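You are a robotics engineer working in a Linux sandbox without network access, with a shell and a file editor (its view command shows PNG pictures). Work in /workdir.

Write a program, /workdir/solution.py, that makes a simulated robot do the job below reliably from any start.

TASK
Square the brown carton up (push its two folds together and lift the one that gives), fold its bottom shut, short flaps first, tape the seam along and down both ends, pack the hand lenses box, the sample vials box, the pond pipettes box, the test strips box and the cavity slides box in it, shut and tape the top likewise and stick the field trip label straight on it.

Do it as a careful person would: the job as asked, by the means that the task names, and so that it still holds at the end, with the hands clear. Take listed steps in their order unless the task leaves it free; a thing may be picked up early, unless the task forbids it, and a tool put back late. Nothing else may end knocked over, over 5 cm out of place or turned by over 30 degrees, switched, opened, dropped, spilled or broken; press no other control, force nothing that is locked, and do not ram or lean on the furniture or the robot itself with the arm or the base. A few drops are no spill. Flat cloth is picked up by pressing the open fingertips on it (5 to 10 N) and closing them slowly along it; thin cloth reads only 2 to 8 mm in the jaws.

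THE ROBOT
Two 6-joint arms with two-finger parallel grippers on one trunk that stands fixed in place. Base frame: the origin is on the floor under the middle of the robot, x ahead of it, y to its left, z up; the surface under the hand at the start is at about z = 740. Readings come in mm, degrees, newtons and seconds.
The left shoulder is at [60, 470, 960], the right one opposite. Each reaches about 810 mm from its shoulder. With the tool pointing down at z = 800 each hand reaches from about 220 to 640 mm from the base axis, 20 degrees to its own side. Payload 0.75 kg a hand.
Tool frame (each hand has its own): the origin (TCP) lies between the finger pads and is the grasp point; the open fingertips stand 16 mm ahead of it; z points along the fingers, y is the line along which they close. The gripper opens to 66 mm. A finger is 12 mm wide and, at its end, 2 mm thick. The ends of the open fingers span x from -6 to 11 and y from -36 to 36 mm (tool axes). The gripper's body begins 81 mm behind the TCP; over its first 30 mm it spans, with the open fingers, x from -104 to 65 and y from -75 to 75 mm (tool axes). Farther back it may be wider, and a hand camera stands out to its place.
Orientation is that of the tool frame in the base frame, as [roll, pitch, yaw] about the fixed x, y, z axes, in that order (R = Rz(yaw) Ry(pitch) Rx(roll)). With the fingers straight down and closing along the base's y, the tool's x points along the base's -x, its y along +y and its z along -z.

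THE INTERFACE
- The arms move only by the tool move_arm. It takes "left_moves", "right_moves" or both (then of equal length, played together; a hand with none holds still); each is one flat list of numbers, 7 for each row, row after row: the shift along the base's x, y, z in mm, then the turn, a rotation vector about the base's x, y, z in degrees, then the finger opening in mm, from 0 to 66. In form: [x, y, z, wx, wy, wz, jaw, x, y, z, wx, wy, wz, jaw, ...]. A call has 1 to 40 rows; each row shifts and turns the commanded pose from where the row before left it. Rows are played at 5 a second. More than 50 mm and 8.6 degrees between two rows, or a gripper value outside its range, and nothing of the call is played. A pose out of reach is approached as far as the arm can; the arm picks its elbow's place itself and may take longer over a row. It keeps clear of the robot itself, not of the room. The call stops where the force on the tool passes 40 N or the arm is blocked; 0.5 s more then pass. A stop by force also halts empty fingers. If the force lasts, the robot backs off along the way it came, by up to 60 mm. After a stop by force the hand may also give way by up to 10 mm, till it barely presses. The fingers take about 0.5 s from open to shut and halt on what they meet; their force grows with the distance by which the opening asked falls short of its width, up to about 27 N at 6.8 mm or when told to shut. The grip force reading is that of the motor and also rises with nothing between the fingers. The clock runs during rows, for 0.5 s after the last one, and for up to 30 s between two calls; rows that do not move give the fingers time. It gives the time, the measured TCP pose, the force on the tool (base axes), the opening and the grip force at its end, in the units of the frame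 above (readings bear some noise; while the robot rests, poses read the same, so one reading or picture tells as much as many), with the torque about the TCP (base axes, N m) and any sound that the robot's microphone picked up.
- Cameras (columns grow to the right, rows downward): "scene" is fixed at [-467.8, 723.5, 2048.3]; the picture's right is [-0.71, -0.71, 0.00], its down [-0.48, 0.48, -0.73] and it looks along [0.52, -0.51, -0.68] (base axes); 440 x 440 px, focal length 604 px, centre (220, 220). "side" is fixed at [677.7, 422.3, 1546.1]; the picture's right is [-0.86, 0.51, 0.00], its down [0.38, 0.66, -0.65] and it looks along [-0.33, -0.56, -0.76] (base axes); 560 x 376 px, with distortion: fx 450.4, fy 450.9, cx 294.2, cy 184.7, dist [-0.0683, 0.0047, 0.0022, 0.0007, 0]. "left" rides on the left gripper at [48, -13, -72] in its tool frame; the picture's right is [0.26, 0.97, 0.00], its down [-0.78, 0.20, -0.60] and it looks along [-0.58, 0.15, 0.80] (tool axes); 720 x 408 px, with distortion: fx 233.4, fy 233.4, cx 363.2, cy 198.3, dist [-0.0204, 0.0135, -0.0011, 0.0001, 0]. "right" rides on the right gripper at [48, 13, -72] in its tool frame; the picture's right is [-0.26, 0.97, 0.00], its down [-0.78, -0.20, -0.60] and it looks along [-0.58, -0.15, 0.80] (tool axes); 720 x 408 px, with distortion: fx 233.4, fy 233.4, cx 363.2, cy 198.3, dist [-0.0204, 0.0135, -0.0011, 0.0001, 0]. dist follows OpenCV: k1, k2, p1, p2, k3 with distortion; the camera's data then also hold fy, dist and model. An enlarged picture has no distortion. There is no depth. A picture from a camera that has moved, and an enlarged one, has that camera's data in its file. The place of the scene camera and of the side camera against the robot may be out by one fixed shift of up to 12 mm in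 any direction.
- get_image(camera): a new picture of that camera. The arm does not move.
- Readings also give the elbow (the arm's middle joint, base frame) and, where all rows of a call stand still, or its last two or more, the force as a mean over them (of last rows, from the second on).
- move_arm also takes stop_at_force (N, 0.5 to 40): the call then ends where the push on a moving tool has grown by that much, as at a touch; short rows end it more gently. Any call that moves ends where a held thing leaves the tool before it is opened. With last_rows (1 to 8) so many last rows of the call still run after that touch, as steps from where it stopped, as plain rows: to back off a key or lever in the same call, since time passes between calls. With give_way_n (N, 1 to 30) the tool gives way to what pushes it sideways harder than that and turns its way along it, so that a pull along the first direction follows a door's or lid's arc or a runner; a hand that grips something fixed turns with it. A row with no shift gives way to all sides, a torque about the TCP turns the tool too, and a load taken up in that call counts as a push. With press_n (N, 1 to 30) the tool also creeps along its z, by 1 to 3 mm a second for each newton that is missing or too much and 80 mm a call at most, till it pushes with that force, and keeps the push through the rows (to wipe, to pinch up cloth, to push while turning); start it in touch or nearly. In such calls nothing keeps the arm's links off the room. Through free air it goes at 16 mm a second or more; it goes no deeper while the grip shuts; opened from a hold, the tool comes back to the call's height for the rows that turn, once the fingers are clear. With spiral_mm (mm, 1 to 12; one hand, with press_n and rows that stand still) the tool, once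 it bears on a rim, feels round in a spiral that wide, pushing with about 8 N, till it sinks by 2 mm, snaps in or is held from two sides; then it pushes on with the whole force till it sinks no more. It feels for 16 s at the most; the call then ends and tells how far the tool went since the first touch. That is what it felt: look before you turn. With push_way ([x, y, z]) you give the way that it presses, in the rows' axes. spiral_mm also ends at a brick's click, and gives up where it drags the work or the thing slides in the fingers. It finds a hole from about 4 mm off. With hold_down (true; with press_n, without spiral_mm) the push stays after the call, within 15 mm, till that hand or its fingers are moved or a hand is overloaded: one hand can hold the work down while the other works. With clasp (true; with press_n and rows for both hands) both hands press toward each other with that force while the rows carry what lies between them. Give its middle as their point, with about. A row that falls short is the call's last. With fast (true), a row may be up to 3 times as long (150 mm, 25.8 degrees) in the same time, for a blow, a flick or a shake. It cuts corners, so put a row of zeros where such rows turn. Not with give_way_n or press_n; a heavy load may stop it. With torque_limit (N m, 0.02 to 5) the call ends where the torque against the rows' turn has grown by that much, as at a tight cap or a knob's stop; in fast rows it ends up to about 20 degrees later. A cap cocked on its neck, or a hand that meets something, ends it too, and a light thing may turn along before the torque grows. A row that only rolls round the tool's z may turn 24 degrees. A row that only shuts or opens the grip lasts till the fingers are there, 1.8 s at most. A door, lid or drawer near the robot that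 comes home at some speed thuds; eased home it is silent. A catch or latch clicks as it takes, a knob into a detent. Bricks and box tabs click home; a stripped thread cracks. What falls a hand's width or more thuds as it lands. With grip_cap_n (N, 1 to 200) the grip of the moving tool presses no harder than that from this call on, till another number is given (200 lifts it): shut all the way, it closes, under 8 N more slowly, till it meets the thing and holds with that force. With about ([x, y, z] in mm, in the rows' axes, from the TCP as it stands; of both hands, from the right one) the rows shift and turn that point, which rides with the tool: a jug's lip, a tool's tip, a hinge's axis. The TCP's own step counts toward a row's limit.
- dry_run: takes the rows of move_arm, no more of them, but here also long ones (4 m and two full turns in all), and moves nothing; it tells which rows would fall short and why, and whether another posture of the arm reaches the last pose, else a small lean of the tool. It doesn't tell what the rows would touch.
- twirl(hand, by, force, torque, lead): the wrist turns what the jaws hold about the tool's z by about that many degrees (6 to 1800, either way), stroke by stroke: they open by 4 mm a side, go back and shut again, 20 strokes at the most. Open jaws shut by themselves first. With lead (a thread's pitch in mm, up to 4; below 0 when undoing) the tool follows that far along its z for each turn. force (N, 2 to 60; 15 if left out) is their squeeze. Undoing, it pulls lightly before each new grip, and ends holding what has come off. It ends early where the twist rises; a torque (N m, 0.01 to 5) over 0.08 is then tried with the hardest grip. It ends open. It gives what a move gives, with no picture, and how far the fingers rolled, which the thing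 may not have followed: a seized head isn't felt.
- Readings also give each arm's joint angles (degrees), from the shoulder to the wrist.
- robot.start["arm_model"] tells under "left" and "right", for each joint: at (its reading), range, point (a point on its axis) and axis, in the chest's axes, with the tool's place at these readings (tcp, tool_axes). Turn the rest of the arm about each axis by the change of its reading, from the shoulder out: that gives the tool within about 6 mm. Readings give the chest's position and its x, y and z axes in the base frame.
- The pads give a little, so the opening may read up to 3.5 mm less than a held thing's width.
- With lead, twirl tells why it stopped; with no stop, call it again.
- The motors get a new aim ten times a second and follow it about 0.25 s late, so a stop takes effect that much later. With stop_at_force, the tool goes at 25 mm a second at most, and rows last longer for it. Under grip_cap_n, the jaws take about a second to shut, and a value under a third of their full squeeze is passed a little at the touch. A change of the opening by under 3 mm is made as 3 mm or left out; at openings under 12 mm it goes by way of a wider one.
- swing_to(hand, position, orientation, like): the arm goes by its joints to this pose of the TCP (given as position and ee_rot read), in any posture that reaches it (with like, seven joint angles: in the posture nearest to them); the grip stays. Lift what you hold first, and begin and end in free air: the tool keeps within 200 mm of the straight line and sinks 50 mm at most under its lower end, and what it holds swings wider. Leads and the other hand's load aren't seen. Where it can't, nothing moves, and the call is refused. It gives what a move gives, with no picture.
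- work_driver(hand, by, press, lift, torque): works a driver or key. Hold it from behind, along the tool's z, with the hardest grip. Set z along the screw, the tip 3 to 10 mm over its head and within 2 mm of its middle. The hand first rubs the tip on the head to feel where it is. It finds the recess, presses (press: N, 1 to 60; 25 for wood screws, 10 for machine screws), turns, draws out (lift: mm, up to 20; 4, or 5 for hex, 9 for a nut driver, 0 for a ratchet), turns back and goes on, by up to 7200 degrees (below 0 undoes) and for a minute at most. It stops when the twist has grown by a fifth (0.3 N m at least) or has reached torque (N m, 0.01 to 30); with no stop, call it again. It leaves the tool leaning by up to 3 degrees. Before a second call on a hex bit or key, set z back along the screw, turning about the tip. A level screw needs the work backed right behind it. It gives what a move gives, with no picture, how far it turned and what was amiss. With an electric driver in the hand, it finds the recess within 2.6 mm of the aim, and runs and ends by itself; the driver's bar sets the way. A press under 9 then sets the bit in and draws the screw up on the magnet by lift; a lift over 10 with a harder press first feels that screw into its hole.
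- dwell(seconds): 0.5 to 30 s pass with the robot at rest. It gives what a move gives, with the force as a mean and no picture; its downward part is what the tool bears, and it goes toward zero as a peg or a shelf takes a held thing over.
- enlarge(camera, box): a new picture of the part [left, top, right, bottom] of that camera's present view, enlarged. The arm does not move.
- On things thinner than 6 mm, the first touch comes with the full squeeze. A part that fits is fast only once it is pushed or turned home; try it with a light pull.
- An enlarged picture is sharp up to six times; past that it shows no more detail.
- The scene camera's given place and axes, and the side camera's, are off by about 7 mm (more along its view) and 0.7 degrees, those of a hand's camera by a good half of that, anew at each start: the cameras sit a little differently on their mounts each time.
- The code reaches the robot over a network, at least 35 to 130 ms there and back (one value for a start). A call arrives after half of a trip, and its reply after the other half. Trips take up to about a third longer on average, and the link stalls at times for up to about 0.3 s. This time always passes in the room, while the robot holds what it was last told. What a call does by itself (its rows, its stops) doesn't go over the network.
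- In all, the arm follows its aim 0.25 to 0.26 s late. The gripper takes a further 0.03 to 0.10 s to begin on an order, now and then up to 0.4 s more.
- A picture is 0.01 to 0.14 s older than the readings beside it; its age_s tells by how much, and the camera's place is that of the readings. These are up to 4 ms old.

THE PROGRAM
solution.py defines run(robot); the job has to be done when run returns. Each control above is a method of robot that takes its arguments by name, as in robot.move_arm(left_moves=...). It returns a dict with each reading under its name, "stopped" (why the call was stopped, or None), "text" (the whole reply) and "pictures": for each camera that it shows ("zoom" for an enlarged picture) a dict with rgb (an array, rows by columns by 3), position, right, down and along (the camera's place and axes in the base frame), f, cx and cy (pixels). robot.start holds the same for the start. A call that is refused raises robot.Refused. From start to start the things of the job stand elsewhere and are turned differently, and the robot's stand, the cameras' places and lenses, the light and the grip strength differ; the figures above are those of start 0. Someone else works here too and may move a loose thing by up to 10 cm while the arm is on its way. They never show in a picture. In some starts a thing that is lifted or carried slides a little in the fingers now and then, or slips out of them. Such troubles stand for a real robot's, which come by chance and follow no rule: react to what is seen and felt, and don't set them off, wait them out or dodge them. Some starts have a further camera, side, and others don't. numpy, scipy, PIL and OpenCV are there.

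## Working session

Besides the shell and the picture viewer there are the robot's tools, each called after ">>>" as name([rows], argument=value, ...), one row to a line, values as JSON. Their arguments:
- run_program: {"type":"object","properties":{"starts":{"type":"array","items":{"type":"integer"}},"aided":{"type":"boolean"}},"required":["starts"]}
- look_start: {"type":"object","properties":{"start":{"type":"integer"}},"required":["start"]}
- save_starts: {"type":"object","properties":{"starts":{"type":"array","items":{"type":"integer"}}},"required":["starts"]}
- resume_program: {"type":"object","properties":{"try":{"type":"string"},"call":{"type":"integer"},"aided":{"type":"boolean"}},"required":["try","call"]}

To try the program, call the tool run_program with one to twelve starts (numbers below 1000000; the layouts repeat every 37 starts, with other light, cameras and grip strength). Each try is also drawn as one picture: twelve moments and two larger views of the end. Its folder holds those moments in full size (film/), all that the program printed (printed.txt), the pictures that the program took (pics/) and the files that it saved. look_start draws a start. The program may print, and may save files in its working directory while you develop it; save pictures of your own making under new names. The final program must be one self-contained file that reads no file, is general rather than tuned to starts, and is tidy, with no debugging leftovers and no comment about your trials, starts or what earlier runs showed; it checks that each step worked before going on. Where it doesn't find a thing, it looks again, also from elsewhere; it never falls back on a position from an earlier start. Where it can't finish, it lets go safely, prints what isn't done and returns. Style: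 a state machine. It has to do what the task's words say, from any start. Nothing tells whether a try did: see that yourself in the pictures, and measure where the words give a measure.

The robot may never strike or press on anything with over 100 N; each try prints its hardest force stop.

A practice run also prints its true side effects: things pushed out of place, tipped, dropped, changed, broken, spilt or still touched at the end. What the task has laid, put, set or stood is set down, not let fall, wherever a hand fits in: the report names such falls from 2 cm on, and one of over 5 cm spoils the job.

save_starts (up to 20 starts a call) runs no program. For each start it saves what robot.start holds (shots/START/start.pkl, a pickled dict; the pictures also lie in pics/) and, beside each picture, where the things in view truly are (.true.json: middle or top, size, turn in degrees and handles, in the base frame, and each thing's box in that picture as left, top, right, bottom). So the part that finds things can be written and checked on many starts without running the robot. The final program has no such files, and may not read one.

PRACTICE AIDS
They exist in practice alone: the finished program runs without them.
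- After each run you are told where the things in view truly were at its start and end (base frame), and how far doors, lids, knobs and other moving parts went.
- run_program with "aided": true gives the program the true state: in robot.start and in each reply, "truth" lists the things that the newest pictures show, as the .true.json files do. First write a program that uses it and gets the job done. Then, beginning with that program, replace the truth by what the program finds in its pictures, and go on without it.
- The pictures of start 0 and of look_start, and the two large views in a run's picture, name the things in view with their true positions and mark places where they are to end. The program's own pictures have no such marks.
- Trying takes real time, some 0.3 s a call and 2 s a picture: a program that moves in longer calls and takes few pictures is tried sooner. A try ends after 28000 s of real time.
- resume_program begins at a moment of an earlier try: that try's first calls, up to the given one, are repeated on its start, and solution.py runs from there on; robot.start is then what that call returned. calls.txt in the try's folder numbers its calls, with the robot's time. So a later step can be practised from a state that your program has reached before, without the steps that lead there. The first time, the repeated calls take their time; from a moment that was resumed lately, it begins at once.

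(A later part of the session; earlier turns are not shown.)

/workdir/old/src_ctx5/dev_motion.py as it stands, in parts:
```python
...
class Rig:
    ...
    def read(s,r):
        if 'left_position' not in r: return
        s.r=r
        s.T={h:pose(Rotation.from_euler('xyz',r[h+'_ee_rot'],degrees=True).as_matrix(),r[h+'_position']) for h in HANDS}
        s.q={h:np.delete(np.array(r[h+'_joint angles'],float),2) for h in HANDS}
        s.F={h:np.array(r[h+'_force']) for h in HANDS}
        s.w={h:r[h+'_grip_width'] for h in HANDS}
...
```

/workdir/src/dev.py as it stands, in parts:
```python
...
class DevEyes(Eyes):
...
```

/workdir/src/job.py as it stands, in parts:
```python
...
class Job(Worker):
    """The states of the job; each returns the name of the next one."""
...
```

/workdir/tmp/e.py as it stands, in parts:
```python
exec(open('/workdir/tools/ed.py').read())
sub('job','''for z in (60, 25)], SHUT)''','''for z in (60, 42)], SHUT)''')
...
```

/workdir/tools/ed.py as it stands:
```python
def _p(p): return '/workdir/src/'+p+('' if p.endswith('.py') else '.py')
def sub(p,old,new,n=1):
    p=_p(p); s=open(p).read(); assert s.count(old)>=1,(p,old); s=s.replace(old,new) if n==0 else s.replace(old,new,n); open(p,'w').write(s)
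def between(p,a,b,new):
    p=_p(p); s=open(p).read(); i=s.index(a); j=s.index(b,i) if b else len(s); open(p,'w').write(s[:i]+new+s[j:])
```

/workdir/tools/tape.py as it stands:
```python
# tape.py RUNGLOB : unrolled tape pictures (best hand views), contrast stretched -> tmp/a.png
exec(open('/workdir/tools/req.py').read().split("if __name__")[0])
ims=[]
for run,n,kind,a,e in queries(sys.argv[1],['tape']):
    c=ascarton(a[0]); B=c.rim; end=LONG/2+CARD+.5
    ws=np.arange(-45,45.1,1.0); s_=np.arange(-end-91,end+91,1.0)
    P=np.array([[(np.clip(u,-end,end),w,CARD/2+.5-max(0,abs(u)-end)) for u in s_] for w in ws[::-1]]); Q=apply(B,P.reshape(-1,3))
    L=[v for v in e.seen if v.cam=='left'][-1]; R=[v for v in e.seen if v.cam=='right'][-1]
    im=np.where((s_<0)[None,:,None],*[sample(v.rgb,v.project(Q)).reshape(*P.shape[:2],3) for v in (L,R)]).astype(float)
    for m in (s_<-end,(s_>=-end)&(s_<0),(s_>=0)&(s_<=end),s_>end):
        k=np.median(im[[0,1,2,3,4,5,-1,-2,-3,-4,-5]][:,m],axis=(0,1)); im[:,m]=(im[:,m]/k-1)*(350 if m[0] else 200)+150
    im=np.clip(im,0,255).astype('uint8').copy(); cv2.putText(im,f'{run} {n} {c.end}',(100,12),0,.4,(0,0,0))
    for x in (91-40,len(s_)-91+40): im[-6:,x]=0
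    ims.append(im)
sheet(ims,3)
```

>>> save_starts(starts=[1001,2002,3003,4004,5005,16006,27007,38008,149009,250010,361011,472012,583013,694014,805015,916016])

```text
shots/1001: start.pkl, pics/000_scene.true.json, pics/000_right.true.json, pics/000_left.true.json, pics/000_side.true.json
shots/2002: start.pkl, pics/000_scene.true.json, pics/000_right.true.json, pics/000_left.true.json, pics/000_side.true.json
shots/3003: start.pkl, pics/000_scene.true.json, pics/000_right.true.json, pics/000_left.true.json, pics/000_side.true.json
shots/4004: start.pkl, pics/000_scene.true.json, pics/000_right.true.json, pics/000_left.true.json, pics/000_side.true.json
shots/5005: start.pkl, pics/000_scene.true.json, pics/000_right.true.json, pics/000_left.true.json, pics/000_side.true.json
shots/16006: start.pkl, pics/000_scene.true.json, pics/000_right.true.json, pics/000_left.true.json, pics/000_side.true.json
shots/27007: start.pkl, pics/000_scene.true.json, pics/000_right.true.json, pics/000_left.true.json, pics/000_side.true.json
shots/38008: start.pkl, pics/000_scene.true.json, pics/000_right.true.json, pics/000_left.true.json, pics/000_side.true.json
shots/149009: start.pkl, pics/000_scene.true.json, pics/000_right.true.json, pics/000_left.true.json, pics/000_side.true.json
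shots/250010: start.pkl, pics/000_scene.true.json, pics/000_right.true.json, pics/000_left.true.json, pics/000_side.true.json
shots/361011: start.pkl, pics/000_scene.true.json, pics/000_right.true.json, pics/000_left.true.json, pics/000_side.true.json
shots/472012: start.pkl, pics/000_scene.true.json, pics/000_right.true.json, pics/000_left.true.json, pics/000_side.true.json
shots/583013: start.pkl, pics/000_scene.true.json, pics/000_right.true.json, pics/000_left.true.json, pics/000_side.true.json
shots/694014: start.pkl, pics/000_scene.true.json, pics/000_right.true.json, pics/000_left.true.json, pics/000_side.true.json
shots/805015: start.pkl, pics/000_scene.true.json, pics/000_right.true.json, pics/000_left.true.json, pics/000_side.true.json
shots/916016: start.pkl, pics/000_scene.true.json, pics/000_right.true.json, pics/000_left.true.json, pics/000_side.true.json
```

```bash
cd /workdir; sed -n 60,134p src/dev.py; cat tools/mk.sh
```

```text
    def carton(s,guess,**k):
        c=super().carton(guess,**k); tag=s.q('carton',dict(guess.__dict__),k); t,res=true_carton(s.T(),c or guess); F=lambda c:np.round(list(c.upper.values())).astype(int)
        log('   C',tag,*([c.stance[:2],vec(c.x,c.y,c.yaw,c.opening),F(c)] if c else ['NONE']),*(['| err',vec(c.x-t.x,c.y-t.y,c.yaw-t.yaw,c.opening-t.opening),F(t)] if c and t else ['| true',vec(t.x,t.y,t.yaw,t.opening),F(t)] if t else []),'res %.0f'%res if res>5 else '')
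        return c
    def lv(s,name,T,tag,per):
        t=s.T().get(name) or (s.rig.truth.get(name) if s.gauge is DevEyes.gauge else None)
        if t and T is not None: s.pairs=getattr(s,'pairs',[])+[(vec(*t['centre']),T[:3,3])]
        log('   '+name[:12],tag,'NONE' if T is None else vec(*T[:3,3],yaw_of(T)),*(['| err',vec(*(T[:3,3]-t['centre']),wrap(yaw_of(T)-t['yaw'],per)),'tilt %s'%t['tilt'] if t.get('tilt') else ''] if t and T is not None else ['| true',t['centre'],t['yaw'],t.get('tilt')] if t else []))
        return T
    def box(s,name,guess,hiding):
        T=super().box(name,guess,hiding); return s.lv(name+' box',T,s.q('box',name,guess,hiding),180)
    def level_thing(s,kind,guess):
        T=super().level_thing(kind,guess); return s.lv({'gun':'red tape gun','label':'field trip label'}[kind],T,s.q(kind,guess),360)
    def calibrate_fixed(s,parts,points):
        if getattr(s,'pairs',None):
            a,b=(np.array(x)[:,:2] for x in zip(*s.pairs)); A,B=a-a.mean(0),b-b.mean(0); R=rot(Z,np.degrees(np.arctan2((A[:,0]*B[:,1]-A[:,1]*B[:,0]).sum(),(A*B).sum())))
            s.gauge=pose(R,np.append(b.mean(0)-R[:2,:2]@a.mean(0),0)); log('   gauge',yaw_of(s.gauge),apply(s.gauge,(350,-160,0))-(350,-160,0))
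        pickle.dump((parts,points),open('pics/parts.pkl','wb')); super().calibrate_fixed(parts,points)
    def true_gun(s):
        t=s.T().get('red tape gun')
        if not t: return None
        I=inverse(s.rig.right.pose); c=apply(I,t['centre']); d=c-apply(I,t['handles'][0])
        sw=np.degrees(np.arctan2(d[0],d[2])); p=np.degrees(np.arcsin(d[1]/np.linalg.norm(d)))-10.4
        return sw,p,pose(gun_in_hand(sw,p)[:3,:3],c)
    def gun_in_hand(s,guess,unsure=False):
        n=super().gun_in_hand(guess,unsure); tag=s.q('hang',guess,unsure,s.rig.right.pose); t=s.true_gun()
        log('   hang',tag,n,*(['| true',vec(*t[:2]),'roller err',apply(gun_in_hand(*n),GUN_ROLLER)-apply(t[2],GUN_ROLLER)] if t and n is not None else [])); return n
    def box_in_hand(s,hand,name,held):
        H=super().box_in_hand(hand,name,held); tag=s.q('held',hand,name,held,s.rig.arms[hand].pose); t=s.T().get(name+' box'); P=s.rig.arms[hand].pose
        log('   held',tag,'NONE' if H is None else vec(*apply(held@inverse(H),(0,0,0)),*rotvec((held@inverse(H))[:3,:3])),*(['| true',apply(held@inverse(P),t['centre']),t.get('tilt')] if t else [])); return H
    def label_in_hand(s,hand,pinch):
        H=super().label_in_hand(hand,pinch); log('   label held',s.q('lheld',hand,pinch,s.rig.arms[hand].pose),s.last.numbers); return H
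    def label_at(s,L):
        T=super().label_at(L); return s.lv('field trip label',T,s.q('lat',L),360)
    def bare_places(s,c):
        s.q('tape',dict(c.__dict__)); return super().bare_places(c)
def side(job,P,size):
    e=job.eyes; return next(filter(None,(e.look(c,np.array(P,float),size) for c in ('side','scene') if c in e.lenses)),None)
def peek(job,size=400,always=False):
    if (DEV.get('peek') or always) and job.carton:
        side(job,job.carton.pose[:3,3]+30*Z,size); T=job.eyes.T(); ab=lambda k:''.join(w[0].upper() if w!='bottom' else 'b' for w in k.split()[:2]).replace('T','t').replace('W','w')
        log('   PEEK',job.rig.n,' '.join(f"{ab(k)}={v['now']:.0f}" for k,v in sorted(T.items()) if 'now' in v),*[f"{k[:4]}{apply(inverse(job.carton.rim),T[k+' box']['centre'])}t{T[k+' box']['tilt']}" for k in job.packed if k+' box' in T])
def trace_gun(job,stop,B):
    if not DEV.get('trace'): log(*[round(float(x)) for x in stop[:2]])
    if DEV.get('trace'):
        a=job.rig.right; side(job,B[:3,3],700); c,res=true_carton(job.eyes.T(),job.carton); side(job,apply(a.pose,(20,0,140)),330); t=job.eyes.true_gun(); I=inverse(c.rim if c and res<6 else B)
        log(job.rig.n,*[round(float(x)) for x in stop[:4]],'w',a.width,*(['true',vec(*t[:2]),apply(I@a.pose@t[2],GUN_ROLLER)] if t else []),*(['C',vec(*apply(inverse(B),c.rim[:3,3])[:2],c.yaw-yaw_of(B),c.opening),'%.0f'%res] if c else []),*job.rig.sounds[DEV.get('heard',0):]); DEV['heard']=len(job.rig.sounds)
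def peek_box(job,hand,name,pick):
    if DEV.get('box'):
        a=job.rig.arms[hand]; job.eyes.look(hand); side(job,pick[:3,3],120); t=job.eyes.T().get(name+' box',{})
        log('   BOX',job.rig.n,'w',a.width,'e',a.pose[:3,3]-pick[:3,3],'F',a.force,'q',a.joints,*(['in tool',apply(inverse(a.pose),t['centre']),t['yaw'],t['tilt']] if t else []))
def peek_label(job,hand):
    if DEV.get('label',1):
        a=job.rig.arms[hand]; side(job,apply(a.pose,(0,0,40)),230); t=job.eyes.T().get('field trip label',{})
        log('   LABEL',job.rig.n,'w',a.width,'tip',apply(a.pose,FINGERTIP),'e',a.pose[:3,3]-a.goal[:3,3],*([t['centre'],'yaw %.0f'%t['yaw'],'tilt',t['tilt'],t['foot_top_z']] if t else []),*job.rig.sounds); job.rig.sounds.clear()
class Stop(BaseException): pass
def failed(job,state,trouble):
    log('!! TROUBLE',state,job.rig.n,trouble); peek(job,560,True)
    if DEV.get('halt') is not None and sum(job.tries.values())>=DEV['halt']: raise Stop
def mark(job,state):
    g,e=job.rig,job.eyes; log('==',state,g.n,'t%.0f'%g.reply.get('time_s',0))
    if g.n==DEV.get('loaded'): return
    pickle.dump(dict(arms={h:dict(a.__dict__) for h,a in g.arms.items()},n=g.n,truth=g.truth,state=state,job={k:v for k,v in job.__dict__.items() if k not in('rig','eyes','carton')},carton=job.carton and dict(job.carton.__dict__),
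        eyes=dict(casts=e.casts,fixes=e.fixes,gauge=e.gauge),lenses={c:{**flat(v),'rgb':None} for c,v in e.lenses.items()}),open(f'state_{g.n}.pkl','wb'))
    if state==DEV.get('stop'): raise Stop
def start(robot,run=None,n=None,state=None,quiet=True,**dev):
    DEV.update(dev); os.makedirs('pics',exist_ok=True); g=DevRig(robot); g.quiet=quiet; e=DevEyes(g); job=Job(g,e)
    if run:
        d=pickle.load(open(f'/workdir/runs/{run}/state_{n}.pkl','rb')); g.n=DEV['loaded']=n; g.truth=d['truth']
        for h in HANDS: g.arms[h].__dict__.update(d['arms'][h])
        job.__dict__.update(d['job']); job.tries.clear(); job.carton=ascarton(d['carton']); e.__dict__.update(d['eyes']); e.lenses={c:asview(v) for c,v in d['lenses'].items()}; state=state or d['state']
    return job,state or 'survey'
def play(job,state):
    try: job.run(state)
    except Stop: pass
#!/bin/bash
# build dev solution.py: mk.sh 'python args for start()'  or  mk.sh exp/X.py
cd /workdir/src; cat head.py kin.py rig.py view.py room.py model.py moves.py sight.py shapes.py eyes.py worker.py job.py dev.py > ../solution.py; cd ..
if [ -f "$1" ]; then cat "$1" >> solution.py; else printf 'def run(robot):\n    play(*start(robot,%s))\n' "$1" >> solution.py; fi
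python3 -c "import ast;ast.parse(open('solution.py').read())"; python3 -m pyflakes solution.py 2>/dev/null | grep undefined
```

```bash
cd /workdir; grep -n "noside" src/dev.py; grep -n "way = \[holding_down" src/job.py; python3 - <<'E'
exec(open('/workdir/tools/ed.py').read())
if 'noside' not in open('/workdir/src/dev.py').read():
    sub('dev',"e=DevEyes(g); job=Job(g,e)\n","e=DevEyes(g); job=Job(g,e)\n    if dev.get('noside'): e.lenses.pop('side',None)\n")
E
grep -n "noside" src/dev.py; tools/mk.sh "halt=8,peek=1,noside=1"; tail -3 solution.py
```

```text
706:        way = [holding_down(B, w, z) for w, z in ((24, 44), (15, 34), (11, 20))] + [holding_down(B, 12, 0, -12 * Z)]
127:    if dev.get('noside'): e.lenses.pop('side',None)
    except Stop: pass
def run(robot):
    play(*start(robot,halt=8,peek=1,noside=1))
```

>>> run_program(starts=[80,84,86,89,91,92], aided=true)

```text
start 80: the program ran to its end; ended at 1217 s after 724 calls; force stops 0; side effects: none; picture: runs/144_start80/film.png
truly, at the start (base frame, mm): brown carton middle [358.0, -195.0, 743.0], turned -96.0 degrees; hand lenses box middle [368.0, 31.0, 756.0], turned 90.0 degrees; brown carton inside top [319.0, -191.0, 815.0], turned -96.0 degrees; sample vials box middle [491.0, 51.0, 757.0], turned 72.0 degrees; pond pipettes box middle [417.0, 201.0, 754.0], turned 137.0 degrees; test strips box middle [288.0, 131.0, 753.0], turned 90.0 degrees; cavity slides box middle [293.0, 253.0, 751.0], turned -77.0 degrees; field trip label middle [598.0, -88.0, 815.0], turned -112.0 degrees; brown carton left wall middle [362.0, -160.0, 750.0], turned to 2.0 degrees (shut 90.0, open 0.0); brown carton back wall middle [342.0, -334.0, 752.0], turned to 178.0 degrees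 (shut 90.0, open 0.0); brown carton left bottom flap middle [285.0, -152.0, 750.0], turned to 0.0 degrees (shut 90.0, open 0.0); brown carton front bottom flap middle [277.0, -186.0, 743.0], turned to 0.0 degrees (shut 90.0, open 0.0); brown carton left top flap middle [439.0, -169.0, 750.0], turned to 0.0 degrees (shut 90.0, open 0.0); brown carton back bottom flap middle [262.0, -325.0, 752.0], turned to 0.0 degrees (shut 90.0, open 0.0); brown carton front top flap middle [439.0, -204.0, 743.0], turned to 0.0 degrees (shut 90.0, open 0.0); brown carton back top flap middle [423.0, -344.0, 752.0], turned to 0.0 degrees (shut 90.0, open 0.0)
truly, at the end (base frame, mm): brown carton middle [430.0, -145.0, 789.0], turned -93.0 degrees; hand lenses box middle [364.0, -106.0, 764.0], turned 176.0 degrees; brown carton inside top [359.0, -141.0, 749.0], turned -93.0 degrees; sample vials box middle [361.0, -175.0, 765.0], turned 177.0 degrees; pond pipettes box middle [358.0, -143.0, 796.0], turned 173.0 degrees; test strips box middle [350.0, -92.0, 794.0], turned 176.0 degrees; cavity slides box middle [343.0, -195.0, 794.0], turned -5.0 degrees; field trip label middle [323.0, -144.0, 836.0], turned 176.0 degrees; brown carton right top flap middle [353.0, -215.0, 831.0], turned to 90.0 degrees (shut 90.0, open 0.0); brown carton back top flap middle [322.0, -144.0, 834.0], turned to 90.3 degrees (shut 90.0, open 0.0); brown carton right wall middle [352.0, -250.0, 789.0], turned to 87.7 degrees (shut 90.0, open 0.0); brown carton front top flap middle [395.0, -143.0, 834.0], turned to 90.2 degrees (shut 90.0, open 0.0); brown carton back wall middle [287.0, -142.0, 789.0], turned to 92.3 degrees (shut 90.0, open 0.0); brown carton left top flap middle [364.0, -73.0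, 831.0], turned to 90.0 degrees (shut 90.0, open 0.0); brown carton back bottom flap middle [322.0, -144.0, 743.0], turned to 90.0 degrees (shut 90.0, open 0.0); brown carton front bottom flap middle [395.0, -143.0, 743.0], turned to 90.0 degrees (shut 90.0, open 0.0)
truly, parts that move: brown carton left wall turns from 90 (shut) to 0 (open) degrees: 2 at the start, 2 to 135 on the way, 87.7 at the end; brown carton back wall turns from 90 (shut) to 0 (open) degrees: 178 at the start, 45 to 178 on the way, 92.3 at the end; brown carton left bottom flap turns from 90 (shut) to 0 (open) degrees: 0 at the start, -1.2 to 105.2 on the way, 89.7 at the end; brown carton front bottom flap turns from 90 (shut) to 0 (open) degrees: 0 at the start, -4.6 to 90.4 on the way, 90 at the end; brown carton left top flap turns from 90 (shut) to 0 (open) degrees: 0 at the start, -57.7 to 109 on the way, 90 at the end; brown carton back bottom flap turns from 90 (shut) to 0 (open) degrees: 0 at the start, -8.9 to 90 on the way, 90 at the end; brown carton front top flap turns from 90 (shut) to 0 (open) degrees: 0 at the start, -99 to 90.3 on the way, 90.2 at the end; brown carton back top flap turns from 90 (shut) to 0 (open) degrees: 0 at the start, -64.1 to 90.3 on the way, 90.3 at the end
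The job is done.

start 84: the program ran to its end; ended at 1443 s after 907 calls; force stops 0; side effects: none; picture: runs/144_start84/film.png
truly, at the start (base frame, mm): brown carton middle [386.0, -222.0, 743.0], turned -90.0 degrees; hand lenses box middle [260.0, 22.0, 756.0], turned 110.0 degrees; brown carton inside top [347.0, -222.0, 815.0], turned -90.0 degrees; sample vials box middle [495.0, 161.0, 757.0], turned -101.0 degrees; pond pipettes box middle [245.0, 262.0, 754.0], turned 32.0 degrees; test strips box middle [484.0, 49.0, 753.0], turned 128.0 degrees; cavity slides box middle [401.0, 137.0, 751.0], turned 87.0 degrees; field trip label middle [594.0, -43.0, 815.0], turned -94.0 degrees; brown carton left wall middle [386.0, -187.0, 750.0], turned to 2.0 degrees (shut 90.0, open 0.0); brown carton left bottom flap middle [309.0, -187.0, 750.0], turned to 0.0 degrees (shut 90.0, open 0.0); brown carton front bottom flap middle [305.0, -222.0, 743.0], turned to 0.0 degrees (shut 90.0, open 0.0); brown carton left top flap middle [463.0, -187.0, 750.0], turned to 0.0 degrees (shut 90.0, open 0.0); brown carton back wall middle [387.0, -362.0, 752.0], turned to 178.0 degrees (shut 90.0, open 0.0); brown carton back bottom flap middle [305.0, -362.0, 752.0], turned to 0.0 degrees (shut 90.0, open 0.0); brown carton front top flap middle [468.0, -222.0, 743.0], turned to 0.0 degrees (shut 90.0, open 0.0); brown carton back top flap middle [468.0, -362.0, 752.0], turned to 0.0 degrees (shut 90.0, open 0.0)
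truly, at the end (base frame, mm): brown carton middle [446.0, -147.0, 789.0], turned -94.0 degrees; hand lenses box middle [375.0, -103.0, 765.0], turned 176.0 degrees; brown carton inside top [375.0, -143.0, 749.0], turned -94.0 degrees; sample vials box middle [371.0, -170.0, 764.0], turned 178.0 degrees; pond pipettes box middle [368.0, -141.0, 794.0], turned -1.0 degrees; test strips box middle [361.0, -90.0, 794.0], turned 176.0 degrees; cavity slides box middle [350.0, -185.0, 794.0], turned 176.0 degrees; field trip label middle [404.0, -148.0, 837.0], turned -4.0 degrees; brown carton right top flap middle [368.0, -217.0, 831.0], turned to 89.7 degrees (shut 90.0, open 0.0); brown carton back top flap middle [338.0, -147.0, 835.0], turned to 89.9 degrees (shut 90.0, open 0.0); brown carton right wall middle [368.0, -253.0, 789.0], turned to 87.2 degrees (shut 90.0, open 0.0); brown carton back wall middle [303.0, -145.0, 789.0], turned to 92.8 degrees (shut 90.0, open 0.0); brown carton front top flap middle [411.0, -145.0, 835.0], turned to 89.5 degrees (shut 90.0, open 0.0); brown carton left top flap middle [381.0, -75.0, 831.0], turned to 89.7 degrees (shut 90.0, open 0.0); brown carton back bottom flap middle [338.0, -147.0, 743.0], turned to 90.0 degrees (shut 90.0, open 0.0); brown carton front bottom flap middle [411.0, -145.0, 743.0], turned to 90.0 degrees (shut 90.0, open 0.0)
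truly, parts that move: brown carton left wall turns from 90 (shut) to 0 (open) degrees: 2 at the start, 2 to 135 on the way, 87.2 at the end; brown carton left bottom flap turns from 90 (shut) to 0 (open) degrees: 0 at the start, -0.6 to 110.1 on the way, 89.7 at the end; brown carton front bottom flap turns from 90 (shut) to 0 (open) degrees: 0 at the start, -2.5 to 90.4 on the way, 90 at the end; brown carton left top flap turns from 90 (shut) to 0 (open) degrees: 0 at the start, -51.6 to 108.9 on the way, 89.7 at the end; brown carton back wall turns from 90 (shut) to 0 (open) degrees: 178 at the start, 45 to 178 on the way, 92.8 at the end; brown carton back bottom flap turns from 90 (shut) to 0 (open) degrees: 0 at the start, -8.6 to 90 on the way, 90 at the end; brown carton front top flap turns from 90 (shut) to 0 (open) degrees: 0 at the start, -92.4 to 89.9 on the way, 89.5 at the end; brown carton back top flap turns from 90 (shut) to 0 (open) degrees: 0 at the start, -70.4 to 90.3 on the way, 89.9 at the end
clear_site: the cavity slides box is not in the jaws
pack_boxes: a move fell short: stopped in row 4 (left hand): the held thing left the tool; the commanded pose is now the measured one
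check_tape: there is no tape on the left wall
The job is done.

start 86: the program ran to its end; ended at 1658 s after 1164 calls; force stops 0; side effects: none; picture: runs/144_start86/film.png
truly, at the start (base frame, mm): brown carton middle [397.0, -173.0, 743.0], turned -74.0 degrees; hand lenses box middle [373.0, 65.0, 756.0], turned 18.0 degrees; brown carton inside top [359.0, -184.0, 815.0], turned -74.0 degrees; sample vials box middle [575.0, 70.0, 757.0], turned 123.0 degrees; pond pipettes box middle [431.0, 216.0, 754.0], turned 109.0 degrees; test strips box middle [524.0, 245.0, 753.0], turned 51.0 degrees; cavity slides box middle [332.0, 171.0, 751.0], turned -12.0 degrees; field trip label middle [650.0, -77.0, 815.0], turned -91.0 degrees; brown carton left bottom flap middle [313.0, -161.0, 750.0], turned to 0.0 degrees (shut 90.0, open 0.0); brown carton left wall middle [388.0, -139.0, 750.0], turned to 2.0 degrees (shut 90.0, open 0.0); brown carton front bottom flap middle [319.0, -195.0, 743.0], turned to 0.0 degrees (shut 90.0, open 0.0); brown carton back bottom flap middle [358.0, -330.0, 752.0], turned to 0.0 degrees (shut 90.0, open 0.0); brown carton back wall middle [436.0, -307.0, 752.0], turned to 178.0 degrees (shut 90.0, open 0.0); brown carton left top flap middle [462.0, -118.0, 750.0], turned to 0.0 degrees (shut 90.0, open 0.0); brown carton front top flap middle [475.0, -150.0, 743.0], turned to 0.0 degrees (shut 90.0, open 0.0); brown carton right wall middle [446.0, -341.0, 746.0], turned to 2.0 degrees (shut 90.0, open 0.0)
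truly, at the end (base frame, mm): brown carton middle [445.0, -165.0, 789.0], turned -93.0 degrees; hand lenses box middle [377.0, -124.0, 764.0], turned 177.0 degrees; brown carton inside top [374.0, -161.0, 749.0], turned -93.0 degrees; sample vials box middle [374.0, -197.0, 765.0], turned 166.0 degrees; pond pipettes box middle [378.0, -160.0, 796.0], turned 174.0 degrees; test strips box middle [362.0, -111.0, 794.0], turned 167.0 degrees; cavity slides box middle [356.0, -215.0, 794.0], turned 178.0 degrees; field trip label middle [405.0, -164.0, 837.0], turned -3.0 degrees; brown carton right top flap middle [369.0, -234.0, 831.0], turned to 89.8 degrees (shut 90.0, open 0.0); brown carton back top flap middle [337.0, -162.0, 834.0], turned to 90.1 degrees (shut 90.0, open 0.0); brown carton right wall middle [367.0, -269.0, 789.0], turned to 88.4 degrees (shut 90.0, open 0.0); brown carton back wall middle [302.0, -160.0, 789.0], turned to 91.6 degrees (shut 90.0, open 0.0); brown carton front top flap middle [410.0, -163.0, 835.0], turned to 90.0 degrees (shut 90.0, open 0.0); brown carton left top flap middle [378.0, -92.0, 831.0], turned to 89.8 degrees (shut 90.0, open 0.0); brown carton back bottom flap middle [337.0, -162.0, 743.0], turned to 90.0 degrees (shut 90.0, open 0.0); brown carton front bottom flap middle [410.0, -163.0, 743.0], turned to 90.0 degrees (shut 90.0, open 0.0)
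truly, parts that move: brown carton left bottom flap turns from 90 (shut) to 0 (open) degrees: 0 at the start, 0 to 103.2 on the way, 89.7 at the end; brown carton left wall turns from 90 (shut) to 0 (open) degrees: 2 at the start, 2 to 135 on the way, 88.4 at the end; brown carton front bottom flap turns from 90 (shut) to 0 (open) degrees: 0 at the start, -3.9 to 90.4 on the way, 90 at the end; brown carton back bottom flap turns from 90 (shut) to 0 (open) degrees: 0 at the start, -9 to 90.2 on the way, 90 at the end; brown carton back wall turns from 90 (shut) to 0 (open) degrees: 178 at the start, 45 to 178 on the way, 91.6 at the end; brown carton left top flap turns from 90 (shut) to 0 (open) degrees: 0 at the start, -56.7 to 109.3 on the way, 89.8 at the end; brown carton front top flap turns from 90 (shut) to 0 (open) degrees: 0 at the start, -98.3 to 90 on the way, 90 at the end; brown carton right wall turns from 90 (shut) to 0 (open) degrees: 2 at the start, 2 to 135 on the way, 88.4 at the end
pack_boxes: no hand gets at the hand lenses box
pack_boxes: no hand gets at the hand lenses box
pack_boxes: no hand gets at the hand lenses box
The job is done.

start 89: the program ran to its end; ended at 1159 s after 736 calls; force stops 0; side effects: none; picture: runs/144_start89/film.png
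truly, at the start (base frame, mm): brown carton middle [411.0, -152.0, 743.0], turned -124.0 degrees; hand lenses box middle [380.0, 184.0, 756.0], turned -88.0 degrees; brown carton inside top [379.0, -130.0, 815.0], turned -124.0 degrees; sample vials box middle [465.0, 81.0, 757.0], turned 61.0 degrees; pond pipettes box middle [517.0, 231.0, 754.0], turned 78.0 degrees; test strips box middle [593.0, 173.0, 753.0], turned 96.0 degrees; cavity slides box middle [317.0, 314.0, 751.0], turned -149.0 degrees; field trip label middle [609.0, -108.0, 815.0], turned -86.0 degrees; brown carton front bottom flap middle [344.0, -107.0, 743.0], turned to 0.0 degrees (shut 90.0, open 0.0); brown carton left bottom flap middle [367.0, -80.0, 750.0], turned to 0.0 degrees (shut 90.0, open 0.0); brown carton back bottom flap middle [265.0, -222.0, 752.0], turned to 0.0 degrees (shut 90.0, open 0.0); brown carton left wall middle [431.0, -124.0, 750.0], turned to 2.0 degrees (shut 90.0, open 0.0); brown carton back wall middle [332.0, -268.0, 752.0], turned to 178.0 degrees (shut 90.0, open 0.0); brown carton left top flap middle [495.0, -167.0, 750.0], turned to 0.0 degrees (shut 90.0, open 0.0); brown carton front top flap middle [479.0, -198.0, 743.0], turned to 0.0 degrees (shut 90.0, open 0.0); brown carton back top flap middle [399.0, -314.0, 752.0], turned to 0.0 degrees (shut 90.0, open 0.0)
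truly, at the end (base frame, mm): brown carton middle [442.0, -140.0, 789.0], turned -92.0 degrees; hand lenses box middle [370.0, -104.0, 764.0], turned 178.0 degrees; brown carton inside top [370.0, -138.0, 749.0], turned -92.0 degrees; sample vials box middle [364.0, -172.0, 765.0], turned 179.0 degrees; pond pipettes box middle [363.0, -140.0, 796.0], turned 176.0 degrees; test strips box middle [353.0, -88.0, 794.0], turned -2.0 degrees; cavity slides box middle [350.0, -195.0, 794.0], turned -2.0 degrees; field trip label middle [401.0, -142.0, 837.0], turned -1.0 degrees; brown carton right top flap middle [366.0, -213.0, 831.0], turned to 89.8 degrees (shut 90.0, open 0.0); red tape gun middle [495.0, -546.0, 769.0], turned 11.0 degrees; brown carton right wall middle [366.0, -248.0, 789.0], turned to 87.3 degrees (shut 90.0, open 0.0); brown carton back top flap middle [334.0, -144.0, 834.0], turned to 90.2 degrees (shut 90.0, open 0.0); brown carton front top flap middle [406.0, -139.0, 835.0], turned to 90.1 degrees (shut 90.0, open 0.0)
truly, parts that move: brown carton front bottom flap turns from 90 (shut) to 0 (open) degrees: 0 at the start, -1.9 to 90.4 on the way, 90 at the end; brown carton left bottom flap turns from 90 (shut) to 0 (open) degrees: 0 at the start, 0 to 102.4 on the way, 89.7 at the end; brown carton back bottom flap turns from 90 (shut) to 0 (open) degrees: 0 at the start, -7.1 to 90.2 on the way, 90 at the end; brown carton left wall turns from 90 (shut) to 0 (open) degrees: 2 at the start, 2 to 135 on the way, 87.3 at the end; brown carton back wall turns from 90 (shut) to 0 (open) degrees: 178 at the start, 45 to 178 on the way, 92.7 at the end; brown carton left top flap turns from 90 (shut) to 0 (open) degrees: 0 at the start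, -57.9 to 108.9 on the way, 89.8 at the end; brown carton front top flap turns from 90 (shut) to 0 (open) degrees: 0 at the start, -98.1 to 90.1 on the way, 90.1 at the end; brown carton back top flap turns from 90 (shut) to 0 (open) degrees: 0 at the start, -76.1 to 90.3 on the way, 90.2 at the end
The job is done.

start 91: the program ran to its end; ended at 1228 s after 743 calls; force stops 0; side effects: none; picture: runs/144_start91/film.png
truly, at the start (base frame, mm): brown carton middle [336.0, -130.0, 743.0], turned -96.0 degrees; hand lenses box middle [310.0, 114.0, 756.0], turned -177.0 degrees; brown carton inside top [297.0, -126.0, 815.0], turned -96.0 degrees; sample vials box middle [274.0, 245.0, 757.0], turned 27.0 degrees; pond pipettes box middle [394.0, 274.0, 754.0], turned -152.0 degrees; test strips box middle [558.0, 225.0, 753.0], turned -111.0 degrees; cavity slides box middle [572.0, 91.0, 751.0], turned 36.0 degrees; field trip label middle [562.0, -37.0, 815.0], turned -99.0 degrees; brown carton left bottom flap middle [262.0, -88.0, 750.0], turned to 0.0 degrees (shut 90.0, open 0.0); brown carton left wall middle [340.0, -95.0, 750.0], turned to 2.0 degrees (shut 90.0, open 0.0); brown carton front bottom flap middle [255.0, -122.0, 743.0], turned to 0.0 degrees (shut 90.0, open 0.0); brown carton left top flap middle [417.0, -103.0, 750.0], turned to 0.0 degrees (shut 90.0, open 0.0); brown carton back bottom flap middle [241.0, -261.0, 752.0], turned to 0.0 degrees (shut 90.0, open 0.0); brown carton front top flap middle [417.0, -138.0, 743.0], turned to 0.0 degrees (shut 90.0, open 0.0); brown carton back wall middle [322.0, -269.0, 752.0], turned to 178.0 degrees (shut 90.0, open 0.0); brown carton back top flap middle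 [403.0, -277.0, 752.0], turned to 0.0 degrees (shut 90.0, open 0.0)
truly, at the end (base frame, mm): brown carton middle [430.0, -153.0, 789.0], turned -93.0 degrees; hand lenses box middle [360.0, -116.0, 764.0], turned 177.0 degrees; brown carton inside top [359.0, -150.0, 749.0], turned -93.0 degrees; sample vials box middle [356.0, -186.0, 765.0], turned 180.0 degrees; pond pipettes box middle [355.0, -153.0, 796.0], turned 179.0 degrees; test strips box middle [347.0, -103.0, 794.0], turned 178.0 degrees; cavity slides box middle [343.0, -206.0, 794.0], turned 178.0 degrees; field trip label middle [326.0, -154.0, 836.0], turned 177.0 degrees; brown carton right top flap middle [353.0, -224.0, 831.0], turned to 89.9 degrees (shut 90.0, open 0.0); brown carton back top flap middle [322.0, -155.0, 834.0], turned to 90.2 degrees (shut 90.0, open 0.0); brown carton right wall middle [353.0, -260.0, 789.0], turned to 87.2 degrees (shut 90.0, open 0.0); brown carton back wall middle [287.0, -153.0, 789.0], turned to 92.8 degrees (shut 90.0, open 0.0); brown carton front top flap middle [395.0, -152.0, 834.0], turned to 90.1 degrees (shut 90.0, open 0.0); brown carton left top flap middle [363.0, -82.0, 831.0], turned to 89.9 degrees (shut 90.0, open 0.0); brown carton back bottom flap middle [322.0, -155.0, 743.0], turned to 90.0 degrees (shut 90.0, open 0.0); brown carton front bottom flap middle [395.0, -152.0, 743.0], turned to 90.0 degrees (shut 90.0, open 0.0)
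truly, parts that move: brown carton left bottom flap turns from 90 (shut) to 0 (open) degrees: 0 at the start, -0.8 to 105.6 on the way, 89.7 at the end; brown carton left wall turns from 90 (shut) to 0 (open) degrees: 2 at the start, 2 to 135 on the way, 87.2 at the end; brown carton front bottom flap turns from 90 (shut) to 0 (open) degrees: 0 at the start, -5.3 to 90.3 on the way, 90 at the end; brown carton left top flap turns from 90 (shut) to 0 (open) degrees: 0 at the start, -57.9 to 109 on the way, 89.9 at the end; brown carton back bottom flap turns from 90 (shut) to 0 (open) degrees: 0 at the start, -7.4 to 90.3 on the way, 90 at the end; brown carton front top flap turns from 90 (shut) to 0 (open) degrees: 0 at the start, -95 to 90.4 on the way, 90.1 at the end; brown carton back wall turns from 90 (shut) to 0 (open) degrees: 178 at the start, 45 to 178 on the way, 92.8 at the end; brown carton back top flap turns from 90 (shut) to 0 (open) degrees: 0 at the start, -58.1 to 90.2 on the way, 90.2 at the end
pack_boxes: the cavity slides box is not in the jaws
The job is done.

start 92: the program ran to its end; ended at 1535 s after 1020 calls; force stops 1, the hardest at 40 N; side effects: none; picture: runs/144_start92/film.png
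truly, at the start (base frame, mm): brown carton middle [393.0, -146.0, 743.0], turned -53.0 degrees; hand lenses box middle [337.0, 88.0, 756.0], turned -1.0 degrees; brown carton inside top [362.0, -170.0, 815.0], turned -53.0 degrees; sample vials box middle [476.0, 81.0, 757.0], turned 60.0 degrees; pond pipettes box middle [401.0, 225.0, 754.0], turned -112.0 degrees; test strips box middle [293.0, 188.0, 753.0], turned -129.0 degrees; cavity slides box middle [528.0, 201.0, 751.0], turned 95.0 degrees; field trip label middle [653.0, -80.0, 815.0], turned -111.0 degrees; brown carton left bottom flap middle [311.0, -165.0, 750.0], turned to 0.0 degrees (shut 90.0, open 0.0); brown carton left wall middle [372.0, -118.0, 750.0], turned to 2.0 degrees (shut 90.0, open 0.0); brown carton front bottom flap middle [329.0, -195.0, 743.0], turned to 0.0 degrees (shut 90.0, open 0.0); brown carton left top flap middle [434.0, -71.0, 750.0], turned to 0.0 degrees (shut 90.0, open 0.0); brown carton front top flap middle [458.0, -97.0, 743.0], turned to 0.0 degrees (shut 90.0, open 0.0); brown carton back bottom flap middle [413.0, -307.0, 752.0], turned to 0.0 degrees (shut 90.0, open 0.0); brown carton back wall middle [478.0, -257.0, 752.0], turned to 178.0 degrees (shut 90.0, open 0.0); brown carton back top flap middle [543.0, -208.0, 752.0], turned to 0.0 degrees (shut 90.0, open 0.0)
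truly, at the end (base frame, mm): brown carton middle [437.0, -150.0, 789.0], turned -94.0 degrees; hand lenses box middle [371.0, -108.0, 764.0], turned 176.0 degrees; brown carton inside top [365.0, -145.0, 749.0], turned -94.0 degrees; sample vials box middle [367.0, -180.0, 765.0], turned 175.0 degrees; pond pipettes box middle [365.0, -147.0, 796.0], turned 172.0 degrees; test strips box middle [357.0, -99.0, 794.0], turned -4.0 degrees; cavity slides box middle [349.0, -197.0, 794.0], turned 176.0 degrees; field trip label middle [398.0, -147.0, 836.0], turned -5.0 degrees; brown carton right top flap middle [359.0, -218.0, 831.0], turned to 89.9 degrees (shut 90.0, open 0.0); brown carton back top flap middle [329.0, -146.0, 834.0], turned to 90.2 degrees (shut 90.0, open 0.0); brown carton right wall middle [357.0, -253.0, 789.0], turned to 88.4 degrees (shut 90.0, open 0.0); brown carton front top flap middle [401.0, -148.0, 834.0], turned to 90.2 degrees (shut 90.0, open 0.0); brown carton back wall middle [293.0, -144.0, 789.0], turned to 91.6 degrees (shut 90.0, open 0.0); brown carton left top flap middle [371.0, -76.0, 831.0], turned to 89.9 degrees (shut 90.0, open 0.0); brown carton back bottom flap middle [329.0, -146.0, 743.0], turned to 90.0 degrees (shut 90.0, open 0.0); brown carton front bottom flap middle [401.0, -148.0, 743.0], turned to 90.0 degrees (shut 90.0, open 0.0)
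truly, parts that move: brown carton left bottom flap turns from 90 (shut) to 0 (open) degrees: 0 at the start, 0 to 105.1 on the way, 89.7 at the end; brown carton left wall turns from 90 (shut) to 0 (open) degrees: 2 at the start, 2 to 135 on the way, 88.4 at the end; brown carton front bottom flap turns from 90 (shut) to 0 (open) degrees: 0 at the start, -2.9 to 90.4 on the way, 90 at the end; brown carton left top flap turns from 90 (shut) to 0 (open) degrees: 0 at the start, -58.2 to 109.1 on the way, 89.9 at the end; brown carton front top flap turns from 90 (shut) to 0 (open) degrees: 0 at the start, -96.7 to 90.2 on the way, 90.2 at the end; brown carton back bottom flap turns from 90 (shut) to 0 (open) degrees: 0 at the start, -9.4 to 90 on the way, 90 at the end; brown carton back wall turns from 90 (shut) to 0 (open) degrees: 178 at the start, 45 to 178 on the way, 91.6 at the end; brown carton back top flap turns from 90 (shut) to 0 (open) degrees: 0 at the start, -77.2 to 90.3 on the way, 90.2 at the end
clear_site: the hand lenses box is not in the jaws
clear_site: a move fell short: stopped in row 6 (left hand): the held thing left the tool; the commanded pose is now the measured one
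open_carton: a move fell short: stopped in row 3 (right hand): the force on the tool passed its limit at 40 N (the readings are from after the stop); the commanded pose is now the measured one
pack_boxes: a move fell short: stopped in row 6 (left hand): the held thing left the tool; the commanded pose is now the measured one
pack_boxes: a move fell short: stopped in row 6 (left hand): the held thing left the tool; the commanded pose is now the measured one
pack_boxes: a move fell short: stopped in row 6 (right hand): the held thing left the tool; the commanded pose is now the measured one
check_flaps: the flaps do not lie flat
The job is done.
```

```bash
cd /workdir; cp -r src old/src_ctx16a; python3 tools/tape.py '144_start*'; for s in 84 86 91 92; do echo == $s; grep "!!" runs/144_start$s/log.txt | cut -c1-110; done
```

```text
== 84
!! TROUBLE clear_site 42 the cavity slides box is not in the jaws
!! TROUBLE pack_boxes 457 a move fell short: stopped in row 4 (left hand): the held thing left the tool; the c
!! TROUBLE check_tape 737 there is no tape on the left wall
== 86
!! TROUBLE pack_boxes 441 no hand gets at the hand lenses box
!! TROUBLE pack_boxes 564 no hand gets at the hand lenses box
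!! TROUBLE pack_boxes 689 no hand gets at the hand lenses box
== 91
!! TROUBLE pack_boxes 487 the cavity slides box is not in the jaws
== 92
!! TROUBLE clear_site 60 the hand lenses box is not in the jaws
!! TROUBLE clear_site 117 a move fell short: stopped in row 6 (left hand): the held thing left the tool; the c
!! TROUBLE open_carton 202 a move fell short: stopped in row 3 (right hand): the force on the tool passed its 
!! TROUBLE pack_boxes 496 a move fell short: stopped in row 6 (left hand): the held thing left the tool; the c
!! TROUBLE pack_boxes 689 a move fell short: stopped in row 6 (left hand): the held thing left the tool; the c
!! TROUBLE pack_boxes 732 a move fell short: stopped in row 6 (right hand): the held thing left the tool; the 
!! TROUBLE check_flaps 828 the flaps do not lie flat
```

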